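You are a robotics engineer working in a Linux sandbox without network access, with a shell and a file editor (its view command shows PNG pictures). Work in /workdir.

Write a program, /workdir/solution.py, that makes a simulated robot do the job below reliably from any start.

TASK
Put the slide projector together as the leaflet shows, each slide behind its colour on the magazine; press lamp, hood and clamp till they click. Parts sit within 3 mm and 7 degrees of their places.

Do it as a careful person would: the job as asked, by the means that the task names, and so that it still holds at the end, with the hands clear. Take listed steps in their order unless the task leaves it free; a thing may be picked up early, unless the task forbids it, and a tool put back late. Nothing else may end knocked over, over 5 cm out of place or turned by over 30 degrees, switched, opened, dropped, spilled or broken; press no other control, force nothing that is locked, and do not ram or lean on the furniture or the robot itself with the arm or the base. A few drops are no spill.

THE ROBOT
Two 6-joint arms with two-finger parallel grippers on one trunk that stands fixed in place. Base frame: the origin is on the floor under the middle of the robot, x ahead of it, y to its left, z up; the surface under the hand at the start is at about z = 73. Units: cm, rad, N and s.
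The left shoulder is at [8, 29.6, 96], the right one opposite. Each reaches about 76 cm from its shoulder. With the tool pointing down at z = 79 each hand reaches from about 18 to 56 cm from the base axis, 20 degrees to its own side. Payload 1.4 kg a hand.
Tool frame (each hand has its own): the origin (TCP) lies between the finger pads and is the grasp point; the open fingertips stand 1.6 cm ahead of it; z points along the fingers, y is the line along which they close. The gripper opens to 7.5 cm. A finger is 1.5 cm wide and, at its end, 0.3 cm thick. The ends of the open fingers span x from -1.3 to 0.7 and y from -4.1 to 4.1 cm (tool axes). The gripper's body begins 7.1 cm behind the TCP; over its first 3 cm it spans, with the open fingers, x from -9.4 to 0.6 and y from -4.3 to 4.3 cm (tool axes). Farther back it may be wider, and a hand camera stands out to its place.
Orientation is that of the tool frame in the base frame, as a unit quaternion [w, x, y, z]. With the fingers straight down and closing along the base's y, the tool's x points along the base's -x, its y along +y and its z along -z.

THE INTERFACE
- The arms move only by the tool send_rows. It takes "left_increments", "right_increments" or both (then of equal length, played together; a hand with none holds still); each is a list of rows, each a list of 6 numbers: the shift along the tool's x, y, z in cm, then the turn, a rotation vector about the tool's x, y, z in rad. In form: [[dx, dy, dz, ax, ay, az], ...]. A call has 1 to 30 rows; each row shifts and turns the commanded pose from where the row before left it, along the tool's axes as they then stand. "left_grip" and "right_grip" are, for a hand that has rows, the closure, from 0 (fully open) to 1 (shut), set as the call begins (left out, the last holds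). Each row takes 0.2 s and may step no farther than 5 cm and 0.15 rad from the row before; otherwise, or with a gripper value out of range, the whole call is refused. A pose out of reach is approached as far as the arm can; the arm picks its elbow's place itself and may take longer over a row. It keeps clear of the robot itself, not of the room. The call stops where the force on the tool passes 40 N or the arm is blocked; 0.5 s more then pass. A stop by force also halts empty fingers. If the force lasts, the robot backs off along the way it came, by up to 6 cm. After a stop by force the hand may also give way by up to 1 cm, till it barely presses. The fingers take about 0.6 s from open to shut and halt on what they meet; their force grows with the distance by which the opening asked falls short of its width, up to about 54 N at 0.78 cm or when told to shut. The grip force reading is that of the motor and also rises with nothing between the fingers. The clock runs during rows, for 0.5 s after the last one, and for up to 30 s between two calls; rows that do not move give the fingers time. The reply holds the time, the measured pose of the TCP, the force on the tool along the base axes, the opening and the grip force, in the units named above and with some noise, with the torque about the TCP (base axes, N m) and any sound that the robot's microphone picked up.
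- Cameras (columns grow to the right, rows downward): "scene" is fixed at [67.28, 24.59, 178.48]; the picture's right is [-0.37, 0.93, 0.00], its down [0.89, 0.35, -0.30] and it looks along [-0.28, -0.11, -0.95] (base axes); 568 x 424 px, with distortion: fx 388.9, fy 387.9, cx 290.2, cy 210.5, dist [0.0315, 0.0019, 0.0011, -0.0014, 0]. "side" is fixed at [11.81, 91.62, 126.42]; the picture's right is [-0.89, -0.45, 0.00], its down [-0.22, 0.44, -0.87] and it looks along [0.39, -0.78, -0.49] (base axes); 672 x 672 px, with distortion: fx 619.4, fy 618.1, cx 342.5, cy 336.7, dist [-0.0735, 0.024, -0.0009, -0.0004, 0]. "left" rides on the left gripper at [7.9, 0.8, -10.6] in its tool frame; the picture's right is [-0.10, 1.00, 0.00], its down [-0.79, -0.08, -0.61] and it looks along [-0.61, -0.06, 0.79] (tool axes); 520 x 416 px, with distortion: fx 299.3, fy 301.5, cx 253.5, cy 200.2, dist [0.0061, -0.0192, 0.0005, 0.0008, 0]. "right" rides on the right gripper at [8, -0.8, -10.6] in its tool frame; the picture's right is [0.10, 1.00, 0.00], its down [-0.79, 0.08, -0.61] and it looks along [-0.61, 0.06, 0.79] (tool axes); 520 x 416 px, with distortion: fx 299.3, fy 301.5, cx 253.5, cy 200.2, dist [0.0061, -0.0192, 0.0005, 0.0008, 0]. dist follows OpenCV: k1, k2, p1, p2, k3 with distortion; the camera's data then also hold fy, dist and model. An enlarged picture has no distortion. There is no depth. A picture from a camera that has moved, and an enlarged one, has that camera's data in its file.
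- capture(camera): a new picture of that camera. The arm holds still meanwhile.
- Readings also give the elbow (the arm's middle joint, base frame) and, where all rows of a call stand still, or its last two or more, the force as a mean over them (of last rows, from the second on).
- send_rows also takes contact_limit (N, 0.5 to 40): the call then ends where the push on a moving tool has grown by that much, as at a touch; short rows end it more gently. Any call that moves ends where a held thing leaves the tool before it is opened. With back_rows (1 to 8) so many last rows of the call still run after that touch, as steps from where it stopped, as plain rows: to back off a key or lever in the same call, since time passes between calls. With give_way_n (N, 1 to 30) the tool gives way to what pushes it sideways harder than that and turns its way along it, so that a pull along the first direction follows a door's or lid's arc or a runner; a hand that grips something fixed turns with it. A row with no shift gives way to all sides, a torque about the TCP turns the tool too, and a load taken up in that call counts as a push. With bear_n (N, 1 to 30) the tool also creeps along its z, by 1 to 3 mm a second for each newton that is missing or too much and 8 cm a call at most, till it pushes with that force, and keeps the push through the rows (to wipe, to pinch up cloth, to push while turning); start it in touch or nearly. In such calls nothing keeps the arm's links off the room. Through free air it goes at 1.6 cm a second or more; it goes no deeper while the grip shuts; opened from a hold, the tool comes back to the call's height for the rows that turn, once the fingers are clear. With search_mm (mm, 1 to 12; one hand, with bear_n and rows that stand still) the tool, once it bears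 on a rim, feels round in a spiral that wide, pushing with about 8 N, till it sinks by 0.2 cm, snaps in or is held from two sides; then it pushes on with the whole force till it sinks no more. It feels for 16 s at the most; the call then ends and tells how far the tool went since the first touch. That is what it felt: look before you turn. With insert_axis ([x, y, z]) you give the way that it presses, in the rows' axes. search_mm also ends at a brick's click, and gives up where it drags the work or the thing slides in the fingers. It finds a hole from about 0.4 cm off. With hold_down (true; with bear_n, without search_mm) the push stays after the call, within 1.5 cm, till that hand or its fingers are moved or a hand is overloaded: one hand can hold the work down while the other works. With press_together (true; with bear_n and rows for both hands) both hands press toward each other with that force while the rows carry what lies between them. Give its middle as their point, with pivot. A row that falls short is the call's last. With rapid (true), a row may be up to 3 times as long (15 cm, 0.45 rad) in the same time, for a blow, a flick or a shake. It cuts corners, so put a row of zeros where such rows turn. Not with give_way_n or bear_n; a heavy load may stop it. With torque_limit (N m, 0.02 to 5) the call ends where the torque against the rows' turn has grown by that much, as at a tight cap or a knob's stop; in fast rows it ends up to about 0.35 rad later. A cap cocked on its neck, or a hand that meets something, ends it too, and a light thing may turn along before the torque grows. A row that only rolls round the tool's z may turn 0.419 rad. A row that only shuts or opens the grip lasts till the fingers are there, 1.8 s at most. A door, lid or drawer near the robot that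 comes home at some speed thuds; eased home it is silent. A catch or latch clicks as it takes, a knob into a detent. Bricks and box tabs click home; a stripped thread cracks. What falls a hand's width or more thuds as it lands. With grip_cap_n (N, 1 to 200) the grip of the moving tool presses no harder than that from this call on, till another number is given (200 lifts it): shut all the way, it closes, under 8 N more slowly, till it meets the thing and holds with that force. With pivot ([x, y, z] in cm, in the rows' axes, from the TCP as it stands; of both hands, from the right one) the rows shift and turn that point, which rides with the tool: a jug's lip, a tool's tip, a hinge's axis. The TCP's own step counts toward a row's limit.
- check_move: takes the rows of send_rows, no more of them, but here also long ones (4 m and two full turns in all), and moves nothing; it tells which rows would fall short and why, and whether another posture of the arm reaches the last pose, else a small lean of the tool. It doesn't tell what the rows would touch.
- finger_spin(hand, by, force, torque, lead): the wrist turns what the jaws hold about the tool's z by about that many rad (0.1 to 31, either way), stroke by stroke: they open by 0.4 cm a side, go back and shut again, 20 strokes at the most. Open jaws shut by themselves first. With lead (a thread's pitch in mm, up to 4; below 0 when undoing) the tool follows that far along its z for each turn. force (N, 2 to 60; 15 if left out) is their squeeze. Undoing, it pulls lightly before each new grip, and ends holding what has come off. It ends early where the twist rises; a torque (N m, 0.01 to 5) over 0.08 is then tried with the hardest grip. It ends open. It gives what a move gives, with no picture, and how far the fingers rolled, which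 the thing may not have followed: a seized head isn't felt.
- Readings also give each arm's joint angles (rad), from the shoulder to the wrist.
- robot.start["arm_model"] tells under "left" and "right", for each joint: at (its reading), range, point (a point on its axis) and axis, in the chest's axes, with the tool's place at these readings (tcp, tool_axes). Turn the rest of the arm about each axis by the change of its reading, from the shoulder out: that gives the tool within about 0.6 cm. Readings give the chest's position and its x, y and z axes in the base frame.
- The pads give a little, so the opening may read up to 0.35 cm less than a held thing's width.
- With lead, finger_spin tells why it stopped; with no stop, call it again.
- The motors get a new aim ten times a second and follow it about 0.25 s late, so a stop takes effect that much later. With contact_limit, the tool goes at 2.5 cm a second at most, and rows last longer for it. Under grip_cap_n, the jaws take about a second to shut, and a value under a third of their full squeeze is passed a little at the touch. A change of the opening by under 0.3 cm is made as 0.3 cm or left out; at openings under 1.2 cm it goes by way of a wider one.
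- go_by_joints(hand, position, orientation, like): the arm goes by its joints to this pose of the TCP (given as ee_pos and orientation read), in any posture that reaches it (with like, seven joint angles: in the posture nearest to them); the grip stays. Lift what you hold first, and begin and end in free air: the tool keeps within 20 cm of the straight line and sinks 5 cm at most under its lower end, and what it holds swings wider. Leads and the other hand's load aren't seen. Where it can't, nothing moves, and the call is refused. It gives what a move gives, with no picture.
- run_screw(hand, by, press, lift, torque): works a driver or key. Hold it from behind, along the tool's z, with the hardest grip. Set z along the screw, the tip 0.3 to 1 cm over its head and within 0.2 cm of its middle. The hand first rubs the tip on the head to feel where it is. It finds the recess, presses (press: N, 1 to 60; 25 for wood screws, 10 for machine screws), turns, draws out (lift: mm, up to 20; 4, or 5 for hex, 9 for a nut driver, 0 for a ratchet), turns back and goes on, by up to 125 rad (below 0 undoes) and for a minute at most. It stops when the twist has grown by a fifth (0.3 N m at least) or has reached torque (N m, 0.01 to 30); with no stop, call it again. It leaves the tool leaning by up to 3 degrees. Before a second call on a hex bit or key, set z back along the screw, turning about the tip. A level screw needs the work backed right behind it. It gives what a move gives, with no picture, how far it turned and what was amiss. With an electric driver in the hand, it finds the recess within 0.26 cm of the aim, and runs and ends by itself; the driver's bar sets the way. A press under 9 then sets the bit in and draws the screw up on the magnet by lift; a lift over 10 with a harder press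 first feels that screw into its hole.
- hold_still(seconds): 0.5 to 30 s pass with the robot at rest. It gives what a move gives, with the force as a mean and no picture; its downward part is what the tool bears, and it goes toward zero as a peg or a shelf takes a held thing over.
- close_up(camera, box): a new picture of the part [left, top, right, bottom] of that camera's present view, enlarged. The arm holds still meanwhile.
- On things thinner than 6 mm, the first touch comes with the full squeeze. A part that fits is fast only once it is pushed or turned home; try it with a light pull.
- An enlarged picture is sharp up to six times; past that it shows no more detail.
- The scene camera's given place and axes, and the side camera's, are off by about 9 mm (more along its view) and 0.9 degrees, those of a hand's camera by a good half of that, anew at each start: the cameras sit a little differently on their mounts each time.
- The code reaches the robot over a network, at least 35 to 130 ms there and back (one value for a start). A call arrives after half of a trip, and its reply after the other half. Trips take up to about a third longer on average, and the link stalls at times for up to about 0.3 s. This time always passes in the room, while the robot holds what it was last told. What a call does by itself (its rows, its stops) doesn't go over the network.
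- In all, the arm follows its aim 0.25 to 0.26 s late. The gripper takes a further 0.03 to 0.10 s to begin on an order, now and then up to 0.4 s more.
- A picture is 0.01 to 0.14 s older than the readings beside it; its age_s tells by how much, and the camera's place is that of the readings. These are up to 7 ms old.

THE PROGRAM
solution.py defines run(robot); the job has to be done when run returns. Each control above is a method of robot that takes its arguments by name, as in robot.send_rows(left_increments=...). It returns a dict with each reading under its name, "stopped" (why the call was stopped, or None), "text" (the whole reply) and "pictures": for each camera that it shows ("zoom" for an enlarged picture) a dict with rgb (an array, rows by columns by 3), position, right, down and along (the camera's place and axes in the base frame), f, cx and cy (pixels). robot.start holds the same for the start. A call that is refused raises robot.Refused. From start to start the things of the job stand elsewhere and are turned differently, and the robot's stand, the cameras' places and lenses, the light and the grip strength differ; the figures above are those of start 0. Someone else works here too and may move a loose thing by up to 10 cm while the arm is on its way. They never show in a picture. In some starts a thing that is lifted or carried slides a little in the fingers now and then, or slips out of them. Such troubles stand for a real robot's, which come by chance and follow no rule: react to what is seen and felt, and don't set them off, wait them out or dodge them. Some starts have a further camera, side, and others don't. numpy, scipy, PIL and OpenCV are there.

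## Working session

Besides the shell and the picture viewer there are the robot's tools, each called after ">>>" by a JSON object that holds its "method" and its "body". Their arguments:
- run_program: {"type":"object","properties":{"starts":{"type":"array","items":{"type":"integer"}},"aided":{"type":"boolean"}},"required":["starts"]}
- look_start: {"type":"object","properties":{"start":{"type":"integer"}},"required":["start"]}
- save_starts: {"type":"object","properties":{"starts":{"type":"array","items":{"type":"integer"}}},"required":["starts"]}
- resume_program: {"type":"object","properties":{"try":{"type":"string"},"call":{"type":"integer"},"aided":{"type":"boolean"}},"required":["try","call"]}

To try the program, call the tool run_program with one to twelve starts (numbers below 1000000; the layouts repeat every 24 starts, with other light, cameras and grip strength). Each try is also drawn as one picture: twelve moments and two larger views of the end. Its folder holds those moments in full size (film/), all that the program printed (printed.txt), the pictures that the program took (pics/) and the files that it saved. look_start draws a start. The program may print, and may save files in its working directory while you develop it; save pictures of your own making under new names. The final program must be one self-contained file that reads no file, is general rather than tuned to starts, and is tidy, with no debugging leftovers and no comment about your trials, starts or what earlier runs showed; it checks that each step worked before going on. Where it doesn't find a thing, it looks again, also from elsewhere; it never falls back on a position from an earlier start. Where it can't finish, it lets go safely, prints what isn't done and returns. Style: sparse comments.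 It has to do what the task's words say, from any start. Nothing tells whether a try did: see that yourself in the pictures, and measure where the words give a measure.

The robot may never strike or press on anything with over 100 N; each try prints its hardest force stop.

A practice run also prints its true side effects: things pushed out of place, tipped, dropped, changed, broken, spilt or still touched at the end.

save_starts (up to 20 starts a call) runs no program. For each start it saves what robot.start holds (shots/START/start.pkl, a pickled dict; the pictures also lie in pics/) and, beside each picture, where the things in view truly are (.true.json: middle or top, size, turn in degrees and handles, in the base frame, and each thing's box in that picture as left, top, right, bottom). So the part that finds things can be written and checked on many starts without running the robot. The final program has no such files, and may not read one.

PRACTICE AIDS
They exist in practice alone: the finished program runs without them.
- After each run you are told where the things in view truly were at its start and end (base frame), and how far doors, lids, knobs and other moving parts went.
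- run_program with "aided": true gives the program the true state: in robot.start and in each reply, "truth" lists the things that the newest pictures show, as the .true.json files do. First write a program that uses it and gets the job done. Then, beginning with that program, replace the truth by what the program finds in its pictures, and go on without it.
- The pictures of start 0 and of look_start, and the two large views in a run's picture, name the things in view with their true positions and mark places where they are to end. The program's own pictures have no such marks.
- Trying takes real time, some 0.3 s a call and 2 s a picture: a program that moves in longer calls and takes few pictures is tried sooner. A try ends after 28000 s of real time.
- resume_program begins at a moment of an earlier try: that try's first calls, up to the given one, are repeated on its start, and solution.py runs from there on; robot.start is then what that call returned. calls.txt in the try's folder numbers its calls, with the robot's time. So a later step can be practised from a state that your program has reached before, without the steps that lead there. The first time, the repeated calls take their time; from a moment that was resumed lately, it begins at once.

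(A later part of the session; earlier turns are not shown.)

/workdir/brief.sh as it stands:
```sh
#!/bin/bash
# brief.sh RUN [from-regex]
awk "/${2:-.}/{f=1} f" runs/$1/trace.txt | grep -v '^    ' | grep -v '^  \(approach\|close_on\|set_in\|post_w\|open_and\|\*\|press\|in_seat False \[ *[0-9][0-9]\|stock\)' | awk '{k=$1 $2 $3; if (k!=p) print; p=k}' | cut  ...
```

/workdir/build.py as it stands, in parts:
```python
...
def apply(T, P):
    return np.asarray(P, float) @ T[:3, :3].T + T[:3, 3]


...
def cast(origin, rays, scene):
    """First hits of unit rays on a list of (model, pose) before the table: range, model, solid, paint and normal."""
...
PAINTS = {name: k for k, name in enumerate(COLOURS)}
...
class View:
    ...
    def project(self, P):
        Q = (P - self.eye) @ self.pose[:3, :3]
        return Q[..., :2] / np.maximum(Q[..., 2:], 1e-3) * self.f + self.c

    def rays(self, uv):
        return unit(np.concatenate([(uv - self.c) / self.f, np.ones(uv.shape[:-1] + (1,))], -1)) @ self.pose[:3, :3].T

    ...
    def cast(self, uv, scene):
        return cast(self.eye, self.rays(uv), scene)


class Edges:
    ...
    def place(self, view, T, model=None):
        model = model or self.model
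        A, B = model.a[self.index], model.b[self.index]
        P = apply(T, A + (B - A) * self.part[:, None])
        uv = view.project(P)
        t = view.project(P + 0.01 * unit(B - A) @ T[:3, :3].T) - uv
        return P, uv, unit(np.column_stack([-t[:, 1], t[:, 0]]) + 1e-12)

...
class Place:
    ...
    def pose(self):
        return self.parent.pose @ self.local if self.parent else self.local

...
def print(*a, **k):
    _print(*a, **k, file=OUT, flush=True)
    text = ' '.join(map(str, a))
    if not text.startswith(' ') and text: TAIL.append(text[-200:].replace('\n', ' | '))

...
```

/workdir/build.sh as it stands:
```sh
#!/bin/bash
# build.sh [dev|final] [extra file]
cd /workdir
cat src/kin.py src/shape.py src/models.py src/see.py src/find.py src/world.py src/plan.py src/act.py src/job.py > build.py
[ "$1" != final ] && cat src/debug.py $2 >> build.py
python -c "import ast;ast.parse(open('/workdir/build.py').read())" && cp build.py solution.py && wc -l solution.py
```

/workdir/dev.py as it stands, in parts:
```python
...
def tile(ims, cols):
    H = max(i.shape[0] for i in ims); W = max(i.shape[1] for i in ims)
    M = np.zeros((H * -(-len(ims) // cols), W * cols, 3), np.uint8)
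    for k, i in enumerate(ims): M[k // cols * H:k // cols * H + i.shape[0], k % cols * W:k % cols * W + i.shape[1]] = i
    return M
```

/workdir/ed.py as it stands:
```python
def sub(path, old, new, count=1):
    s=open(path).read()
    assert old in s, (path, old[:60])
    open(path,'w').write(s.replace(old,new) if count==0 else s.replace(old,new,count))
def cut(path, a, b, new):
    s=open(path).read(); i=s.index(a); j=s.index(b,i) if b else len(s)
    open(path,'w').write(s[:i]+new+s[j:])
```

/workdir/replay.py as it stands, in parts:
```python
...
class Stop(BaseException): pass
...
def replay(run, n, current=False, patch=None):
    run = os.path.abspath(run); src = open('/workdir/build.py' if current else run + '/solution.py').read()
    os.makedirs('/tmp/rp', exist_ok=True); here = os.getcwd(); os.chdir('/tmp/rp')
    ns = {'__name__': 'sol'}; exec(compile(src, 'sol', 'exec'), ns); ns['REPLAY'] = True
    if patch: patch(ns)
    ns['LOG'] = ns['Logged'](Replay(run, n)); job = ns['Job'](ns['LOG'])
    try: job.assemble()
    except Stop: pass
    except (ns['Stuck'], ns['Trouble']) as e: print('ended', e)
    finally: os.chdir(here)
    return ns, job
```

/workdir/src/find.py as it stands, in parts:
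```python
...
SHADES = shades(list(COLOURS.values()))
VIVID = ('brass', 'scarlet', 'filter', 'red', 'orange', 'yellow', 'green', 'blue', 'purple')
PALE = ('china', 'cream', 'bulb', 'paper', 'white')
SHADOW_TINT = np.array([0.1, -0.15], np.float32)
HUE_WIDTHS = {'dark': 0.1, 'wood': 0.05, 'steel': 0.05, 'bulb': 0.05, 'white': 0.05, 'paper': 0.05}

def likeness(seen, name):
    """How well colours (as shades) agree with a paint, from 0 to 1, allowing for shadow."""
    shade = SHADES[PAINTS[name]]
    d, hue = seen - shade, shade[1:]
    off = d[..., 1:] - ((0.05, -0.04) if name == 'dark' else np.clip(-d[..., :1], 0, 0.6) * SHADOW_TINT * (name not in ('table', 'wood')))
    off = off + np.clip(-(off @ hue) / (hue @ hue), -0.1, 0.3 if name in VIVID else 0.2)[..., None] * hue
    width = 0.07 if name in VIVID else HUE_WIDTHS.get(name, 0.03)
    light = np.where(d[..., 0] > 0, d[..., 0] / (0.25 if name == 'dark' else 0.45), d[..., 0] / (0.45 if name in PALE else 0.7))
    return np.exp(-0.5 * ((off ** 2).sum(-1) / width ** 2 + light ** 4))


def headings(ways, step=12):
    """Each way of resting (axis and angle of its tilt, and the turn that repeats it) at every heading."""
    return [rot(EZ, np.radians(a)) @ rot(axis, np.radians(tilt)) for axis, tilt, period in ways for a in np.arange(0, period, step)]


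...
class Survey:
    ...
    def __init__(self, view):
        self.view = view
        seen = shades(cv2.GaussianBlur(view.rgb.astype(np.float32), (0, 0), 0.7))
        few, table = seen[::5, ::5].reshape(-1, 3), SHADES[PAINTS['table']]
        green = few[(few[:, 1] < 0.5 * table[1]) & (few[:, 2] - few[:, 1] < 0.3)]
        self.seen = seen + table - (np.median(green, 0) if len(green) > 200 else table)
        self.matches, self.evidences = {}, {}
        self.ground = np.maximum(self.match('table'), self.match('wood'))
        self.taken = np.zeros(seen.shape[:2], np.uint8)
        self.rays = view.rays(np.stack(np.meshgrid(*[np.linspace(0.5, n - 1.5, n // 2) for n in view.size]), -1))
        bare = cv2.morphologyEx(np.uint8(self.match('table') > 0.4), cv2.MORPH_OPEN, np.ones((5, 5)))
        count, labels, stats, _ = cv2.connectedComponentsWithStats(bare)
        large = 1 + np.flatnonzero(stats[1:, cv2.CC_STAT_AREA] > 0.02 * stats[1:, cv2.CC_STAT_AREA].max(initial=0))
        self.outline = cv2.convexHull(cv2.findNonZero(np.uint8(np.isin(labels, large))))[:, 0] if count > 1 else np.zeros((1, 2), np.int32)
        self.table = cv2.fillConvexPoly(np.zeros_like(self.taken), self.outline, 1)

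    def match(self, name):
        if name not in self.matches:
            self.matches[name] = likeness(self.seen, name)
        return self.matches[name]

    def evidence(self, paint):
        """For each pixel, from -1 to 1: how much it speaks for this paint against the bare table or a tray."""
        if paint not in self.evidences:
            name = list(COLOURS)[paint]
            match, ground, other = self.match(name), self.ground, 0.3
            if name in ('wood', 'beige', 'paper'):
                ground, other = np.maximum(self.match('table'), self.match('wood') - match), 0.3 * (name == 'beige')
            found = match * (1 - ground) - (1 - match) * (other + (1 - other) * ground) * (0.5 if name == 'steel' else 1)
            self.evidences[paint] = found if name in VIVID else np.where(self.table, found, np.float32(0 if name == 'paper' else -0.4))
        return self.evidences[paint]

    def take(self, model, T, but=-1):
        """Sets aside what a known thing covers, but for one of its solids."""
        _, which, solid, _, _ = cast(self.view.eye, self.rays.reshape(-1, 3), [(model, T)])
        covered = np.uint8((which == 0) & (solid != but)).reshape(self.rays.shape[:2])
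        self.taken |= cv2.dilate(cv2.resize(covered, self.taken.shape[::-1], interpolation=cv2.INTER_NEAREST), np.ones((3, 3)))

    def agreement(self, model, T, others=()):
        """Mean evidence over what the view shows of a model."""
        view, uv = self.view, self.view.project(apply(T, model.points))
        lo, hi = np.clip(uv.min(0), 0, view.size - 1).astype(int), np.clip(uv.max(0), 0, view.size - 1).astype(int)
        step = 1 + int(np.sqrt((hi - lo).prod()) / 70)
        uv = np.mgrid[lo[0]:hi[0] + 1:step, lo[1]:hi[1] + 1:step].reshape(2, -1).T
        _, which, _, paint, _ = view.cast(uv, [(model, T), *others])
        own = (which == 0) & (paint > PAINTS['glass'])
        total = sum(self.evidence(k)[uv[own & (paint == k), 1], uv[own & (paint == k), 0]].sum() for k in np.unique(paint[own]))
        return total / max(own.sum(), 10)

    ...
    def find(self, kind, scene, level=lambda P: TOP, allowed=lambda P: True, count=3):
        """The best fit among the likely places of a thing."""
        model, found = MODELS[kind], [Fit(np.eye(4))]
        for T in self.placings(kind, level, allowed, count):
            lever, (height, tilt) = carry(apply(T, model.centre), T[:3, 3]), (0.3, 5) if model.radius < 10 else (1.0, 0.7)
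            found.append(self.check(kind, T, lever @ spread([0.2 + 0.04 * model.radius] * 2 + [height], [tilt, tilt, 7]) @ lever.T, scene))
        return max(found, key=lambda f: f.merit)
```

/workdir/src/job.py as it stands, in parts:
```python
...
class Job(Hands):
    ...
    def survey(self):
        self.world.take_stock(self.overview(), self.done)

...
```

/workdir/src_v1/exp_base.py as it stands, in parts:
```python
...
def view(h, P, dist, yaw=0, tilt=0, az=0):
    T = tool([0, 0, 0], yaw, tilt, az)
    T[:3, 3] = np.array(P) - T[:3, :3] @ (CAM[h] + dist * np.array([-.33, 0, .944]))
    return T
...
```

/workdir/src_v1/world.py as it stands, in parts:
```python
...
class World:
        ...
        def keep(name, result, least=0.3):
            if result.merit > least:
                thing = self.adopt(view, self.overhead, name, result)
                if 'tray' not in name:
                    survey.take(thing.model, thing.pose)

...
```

```bash
cd /workdir && export OMP_NUM_THREADS=1 OPENBLAS_NUM_THREADS=1; tail -3 runs/022_start54/calls.txt | cut -c1-200; ./brief.sh 022_start54 | tail -22; cat > /tmp/m.py <<'E'
import resource,sys,io,contextlib
sys.path.insert(0,'/workdir')
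from replay import *
def patch(ns):
    old=ns['Job'].survey
    def s(self):
        sys.stderr.write(f'before survey {ns["LOG"].n} {resource.getrusage(0).ru_maxrss/1024:.0f} MB\n'); old(self); sys.stderr.write(f'after {resource.getrusage(0).ru_maxrss/1024:.0f} MB\n')
    ns['Job'].survey=s
ns,job=replay('runs/022_start54',300,patch=patch)
print(resource.getrusage(0).ru_maxrss/1024)
E
time python /tmp/m.py 2>&1 | tail -20
```

```text
297 630.5 s close_up
298 630.6 s close_up
299 630.8 s close_up
no click lamp
  plan_haul L g=255 w=6.40 cost=0.26 skew=0 tilts 15>15 via [49.91  2.27 73.03] up [0. 0. 1.] 0.1s
  plan_pick R g=224 w=2.20 cost=0.38 skew=0 tilts 30>30  0.3s
  plan_place R g=0 w=2.10 cost=0.11 skew=0 tilts 0>29  0.1s
  in_seat True [0.04 0.15 0.48] [-8.1   4.02  3.15]
  clicked True
  in_seat True [0.04 0.05 0.94] [-8.18  4.03  3.05]
 == mirror (call 214, t=459.4)
  plan_pick L g=1186 w=5.00 cost=1.23 skew=0 tilts 38>37  0.1s
  plan_place L g=0 w=4.94 cost=0.20 skew=0 tilts 0>38  0.0s
  in_seat True [ 0.04 -0.    1.  ] [-11.04   4.     6.3 ]
 == condenser 1 (call 246, t=531.1)
  plan_pick L g=584 w=5.00 cost=0.45 skew=0 tilts 30>30  0.1s
  plan_place L g=0 w=4.94 cost=0.10 skew=0 tilts 0>29  0.1s
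  in_seat True [ 0.01 -0.04  0.68] [-5.01  4.    6.26]
 == condenser 2 (call 272, t=581.4)
  plan_pick L g=484 w=5.00 cost=0.21 skew=0 tilts 15>15  0.1s
the condenser 2 is not where it was
found condenser 2[40.7  3.3 78.2] missing []
  in_seat False [ 8.25 -1.13 38.55] [7.62 3.37 5.16]
  plan_pick L g=140 w=0.78 cost=3.34 skew=24 tilts 48>30  0.7s
the condenser 2 is not where it was
before survey 0 105 MB
after 511 MB
before survey 40 511 MB
after 594 MB
before survey 276 594 MB
after 638 MB
before survey 290 638 MB
after 665 MB
665.16796875
real	1m5.523s
user	1m3.988s
sys	0m1.444s
```

```bash
cd /workdir && export OMP_NUM_THREADS=1 OPENBLAS_NUM_THREADS=1; python - <<'E'
from ed import *
cut('src/find.py','def likeness(','def headings(','''def likeness(seen, name):
    """How well colours (as shades) agree with a paint, from 0 to 1, allowing for shadow."""
    shade = SHADES[PAINTS[name]]
    d, hue = seen - shade, shade[1:]
    off = d[..., 1:] - (DARK_TINT if name == 'dark' else np.clip(-d[..., :1], 0, 0.6) * SHADOW_TINT * (name not in ('table', 'wood')))
    off += np.clip(-(off @ hue) / (hue @ hue), -0.1, 0.3 if name in VIVID else 0.2)[..., None] * hue
    width = 0.07 if name in VIVID else HUE_WIDTHS.get(name, 0.03)
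    light = np.where(d[..., 0] > 0, d[..., 0] / (0.25 if name == 'dark' else 0.45), d[..., 0] / (0.45 if name in PALE else 0.7))
    return np.exp(-0.5 * ((off[..., 0] ** 2 + off[..., 1] ** 2) / width ** 2 + (light * light) ** 2))


''')
sub('src/find.py',"SHADOW_TINT = np.array([0.1, -0.15], np.float32)","SHADOW_TINT, DARK_TINT = np.float32([(0.1, -0.15), (0.05, -0.04)])")
sub('src/find.py',"""        self.matches, self.evidences = {}, {}
        self.ground = np.maximum(self.match('table'), self.match('wood'))
""","""        self.green, self.wood, self.evidences = likeness(self.seen, 'table'), likeness(self.seen, 'wood'), {}
""")
sub('src/find.py',"self.match('table') > 0.4","self.green > 0.4")
cut('src/find.py',"    def match(self","    def evidence(","")
sub('src/find.py',"self.match(name), self.ground, 0.3","likeness(self.seen, name), np.maximum(self.green, self.wood), 0.3")
sub('src/find.py',"np.maximum(self.match('table'), self.match('wood') - match)","np.maximum(self.green, self.wood - match)")
sub('src/find.py',"found if name in VIVID else np.where(self.table, found, np.float32(0 if name == 'paper' else -0.4))","np.float16(found if name in VIVID else np.where(self.table, found, np.float32(0 if name == 'paper' else -0.4)))")
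sub('src/find.py',"uv[own & (paint == k), 0]].sum()","uv[own & (paint == k), 0]].sum(dtype=float)")
sub('src/find.py',"""        self.rays = view.rays(np.stack(np.meshgrid(*[np.linspace(0.5, n - 1.5, n // 2) for n in view.size]), -1))
""","")
cut('src/find.py',"        _, which, solid, _, _ = cast(self.view.eye","    def agreement",'''        uv, lo, hi = self.pixels(model, T, 2)
        if len(uv):
            _, which, solid, _, _ = self.view.cast(uv + 0.5, [(model, T)])
            covered = np.uint8((which == 0) & (solid != but)).reshape((hi - lo) // 2 + 1).T
            part = self.taken[lo[1]:hi[1] + 1, lo[0]:hi[0] + 1]
            part |= cv2.dilate(np.kron(covered, np.ones((2, 2), np.uint8)), np.ones((3, 3)))[:len(part), :part.shape[1]]

    def pixels(self, model, T, step=0):
        """A grid of pixels over the box round a model, and that box's corners."""
        uv = self.view.project(apply(T, model.points))
        lo, hi = np.clip([uv.min(0) - step, uv.max(0) + step], 0, self.view.size - 1).astype(int)
        step = step or 1 + int(np.sqrt((hi - lo).prod()) / 70)
        return np.mgrid[lo[0]:hi[0] + 1:step, lo[1]:hi[1] + 1:step].reshape(2, -1).T, lo, hi

''')
cut('src/find.py',"        view, uv = self.view, self.view.project(apply(T, model.points))","        own = (which","""        uv = self.pixels(model, T)[0]
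        _, which, _, paint, _ = self.view.cast(uv, [(model, T), *others])
""")
sub('src/find.py',"""        if len(uv):
            _, which, solid, _, _ = self.view.cast(uv + 0.5, [(model, T)])
            covered = np.uint8((which == 0) & (solid != but)).reshape((hi - lo) // 2 + 1).T
            part = self.taken[lo[1]:hi[1] + 1, lo[0]:hi[0] + 1]
            part |=""","""        _, which, solid, _, _ = self.view.cast(uv + 0.5, [(model, T)])
        covered = np.uint8((which == 0) & (solid != but)).reshape((hi - lo) // 2 + 1).T
        part = self.taken[lo[1]:hi[1] + 1, lo[0]:hi[0] + 1]
        part |=""")
E
./build.sh; cat > /tmp/m.py <<'E'
import resource,sys,tracemalloc,time
sys.path.insert(0,'/workdir')
from replay import *
def patch(ns):
    for cls,name in ((ns['Job'],'overview'),(ns['Survey'],'find'),(ns['Survey'],'take'),(ns['World'],'confirm')):
        def w(self,*a,_f=getattr(cls,name),_n=name,**k):
            m=resource.getrusage(0).ru_maxrss/1024; r=_f(self,*a,**k); m2=resource.getrusage(0).ru_maxrss/1024
            if m2>m+5: sys.stderr.write(f'{_n} {a[0] if _n=="find" else ""} {m:.0f}->{m2:.0f} {r.view.size if _n=="overview" else ""}\n')
            return r
        setattr(cls,name,w)
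ns,job=replay('runs/022_start54',30,current=True,patch=patch)
print(resource.getrusage(0).ru_maxrss/1024,time.process_time())
E
python /tmp/m.py 2>&1 | tail -20
```

```text
2455 solution.py
overview  106->231 [1311 1085]
find projector 231->273 
find leaflet 281->289 
find lamp 295->311 
368.97265625 13.442402833
```

```bash
cd /workdir && export OMP_NUM_THREADS=1 OPENBLAS_NUM_THREADS=1; cat > t11.py <<'E'
# t11.py kind RUN... : candidates of the first survey, crops of the chosen ones and of the true places
from replay import *
import cv2
from dev import tile
kind=sys.argv[1]; ims=[]
TRUE={'49':[(46.8,39.5,76.3),(48.4,54.8,73.7)],'50':[(44.6,26.5,76.3),(39.4,22.8,76.3)],'54':[(57.4,35.5,76.3),(54.1,48.8,73.8)],'56':[(33.1,28.8,76.3),(42.8,26.6,76.3)],'58':[(41.1,50,76.3),(54.2,54.2,73.7)],'59':[(48.3,32.3,76.3),(47,37.6,76.3)]}
for run in sys.argv[2:]:
    out=[]; keep={}
    def patch(ns):
        ns['print']=lambda *a,**k:None
        S=ns['Survey']; chk=S.check; fnd=S.find
        def check(self,k,T,cov,scene):
            r=chk(self,k,T,cov,scene)
            if k==kind and keep.get('in'): out[-1].append(r)
            return r
        def find(self,k,*a,**kw):
            keep['in']=True; keep['view']=self.view
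            if k==kind: out.append([])
            r=fnd(self,k,*a,**kw); keep['in']=False; return r
        S.check=check; S.find=find
        def stop(self,arm): raise Stop()
        ns['Job'].get_bearings=stop
    ns,job=replay('runs/'+run,30,current=True,patch=patch); v=keep['view']; M=ns['MODELS'][kind]
    print(run,TRUE.get(run[-2:]))
    for L in out:
        print('  ',*[f"{ns['apply'](r.pose,M.centre).round(0)} up{abs(r.pose[2,0]):.1f} m{r.merit:.2f} s{r.support:.2f}/{r.count} c{r.colour:.2f};" for r in sorted(L,key=lambda r:-r.merit)[:4]])
    things=[t for t in job.world.things.values() if t.kind==kind]
    for P in [t.centre for t in things]+TRUE.get(run[-2:],[]):
        uv=v.project(np.array(P)); k=2.5; W=250; im=cv2.warpAffine(v.rgb[:,:,::-1].copy(),np.array([[k,0,W/2-k*uv[0]],[0,k,W/2-k*uv[1]]]),(W,W),flags=cv2.INTER_CUBIC); im=(255*(im/255)**.75).astype(np.uint8)
        for t in things:
            e=ns['Edges'](v,M,t.pose,[],3); q=((e.place(v,t.pose)[1]-uv)*k+W/2).astype(int); q=q[((q>=0)&(q<W)).all(1)]; im[q[:,1],q[:,0]]=(0,0,255)
        cv2.putText(im,run[-2:],(3,12),0,.45,(0,255,255),1); ims.append(im)
cv2.imwrite(os.environ.get('OUT','v/a.png'),tile(ims,4))
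E
(OUT=v/a1.png python t11.py condenser 022_start49 022_start50 022_start54 > /tmp/a.txt 2>&1 & OUT=v/a2.png python t11.py condenser 022_start56 022_start58 022_start59 > /tmp/b.txt 2>&1; wait); cat /tmp/a.txt /tmp/b.txt; python -c "
import cv2,numpy as np
cv2.imwrite('v/a.png',np.hstack([cv2.imread('v/a1.png'),cv2.imread('v/a2.png')]))"
```

```text
022_start49 [(46.8, 39.5, 76.3), (48.4, 54.8, 73.7)]
   [47. 39. 76.] up0.0 m0.74 s0.70/98 c0.38; [48. 54. 74.] up1.0 m0.58 s0.39/168 c0.52; [48. 54. 75.] up0.8 m0.44 s0.35/177 c0.31; [49. 55. 75.] up0.8 m0.31 s0.32/163 c0.14;
   [48. 54. 74.] up1.0 m0.58 s0.39/168 c0.52; [48. 54. 75.] up0.8 m0.44 s0.35/175 c0.30; [49. 54. 75.] up0.8 m0.32 s0.31/164 c0.17;
022_start50 [(44.6, 26.5, 76.3), (39.4, 22.8, 76.3)]
   [40. 23. 76.] up0.0 m0.82 s0.74/92 c0.52; [45. 27. 76.] up0.0 m0.74 s0.67/97 c0.45;
   [45. 27. 76.] up0.0 m0.74 s0.67/97 c0.45;
022_start54 [(57.4, 35.5, 76.3), (54.1, 48.8, 73.8)]
   [58. 35. 76.] up0.0 m0.80 s0.69/118 c0.50; [58. 35. 76.] up0.0 m0.78 s0.68/117 c0.51; [55. 48. 74.] up1.0 m0.56 s0.36/178 c0.54; [55. 48. 75.] up0.7 m0.50 s0.37/183 c0.38;
   [55. 48. 74.] up1.0 m0.56 s0.35/178 c0.54; [55. 48. 75.] up0.7 m0.50 s0.37/183 c0.38; [55. 48. 75.] up0.8 m0.31 s0.24/170 c0.25;
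022_start56 [(33.1, 28.8, 76.3), (42.8, 26.6, 76.3)]
   [43. 26. 76.] up0.0 m0.86 s0.74/109 c0.57; [33. 28. 76.] up0.0 m0.80 s0.69/96 c0.57;
   [33. 28. 76.] up0.0 m0.80 s0.69/96 c0.57;
022_start58 [(41.1, 50, 76.3), (54.2, 54.2, 73.7)]
   [42. 51. 76.] up0.0 m0.81 s0.69/98 c0.58; [42. 51. 76.] up0.0 m0.74 s0.68/99 c0.57; [56. 55. 74.] up1.0 m0.51 s0.40/165 c0.36; [56. 54. 75.] up0.7 m0.45 s0.37/176 c0.27;
   [56. 55. 74.] up1.0 m0.51 s0.40/165 c0.36; [56. 54. 75.] up0.7 m0.45 s0.37/176 c0.27; [57. 53. 75.] up0.6 m0.24 s0.31/103 c0.06;
022_start59 [(48.3, 32.3, 76.3), (47, 37.6, 76.3)]
   [48. 38. 76.] up0.0 m0.76 s0.70/100 c0.41; [50. 33. 76.] up0.0 m0.74 s0.71/105 c0.36; [88. 11. 75.] up0.0 m0.31 s0.47/20 c0.31; [88. 11. 75.] up0.0 m0.25 s0.38/20 c0.25;
   [50. 33. 76.] up0.0 m0.74 s0.71/105 c0.36; [88. 11. 75.] up0.0 m0.31 s0.48/20 c0.30; [88. 12. 75.] up0.0 m0.27 s0.35/24 c0.28; [88. 11. 75.] up0.0 m0.25 s0.39/20 c0.25;
```

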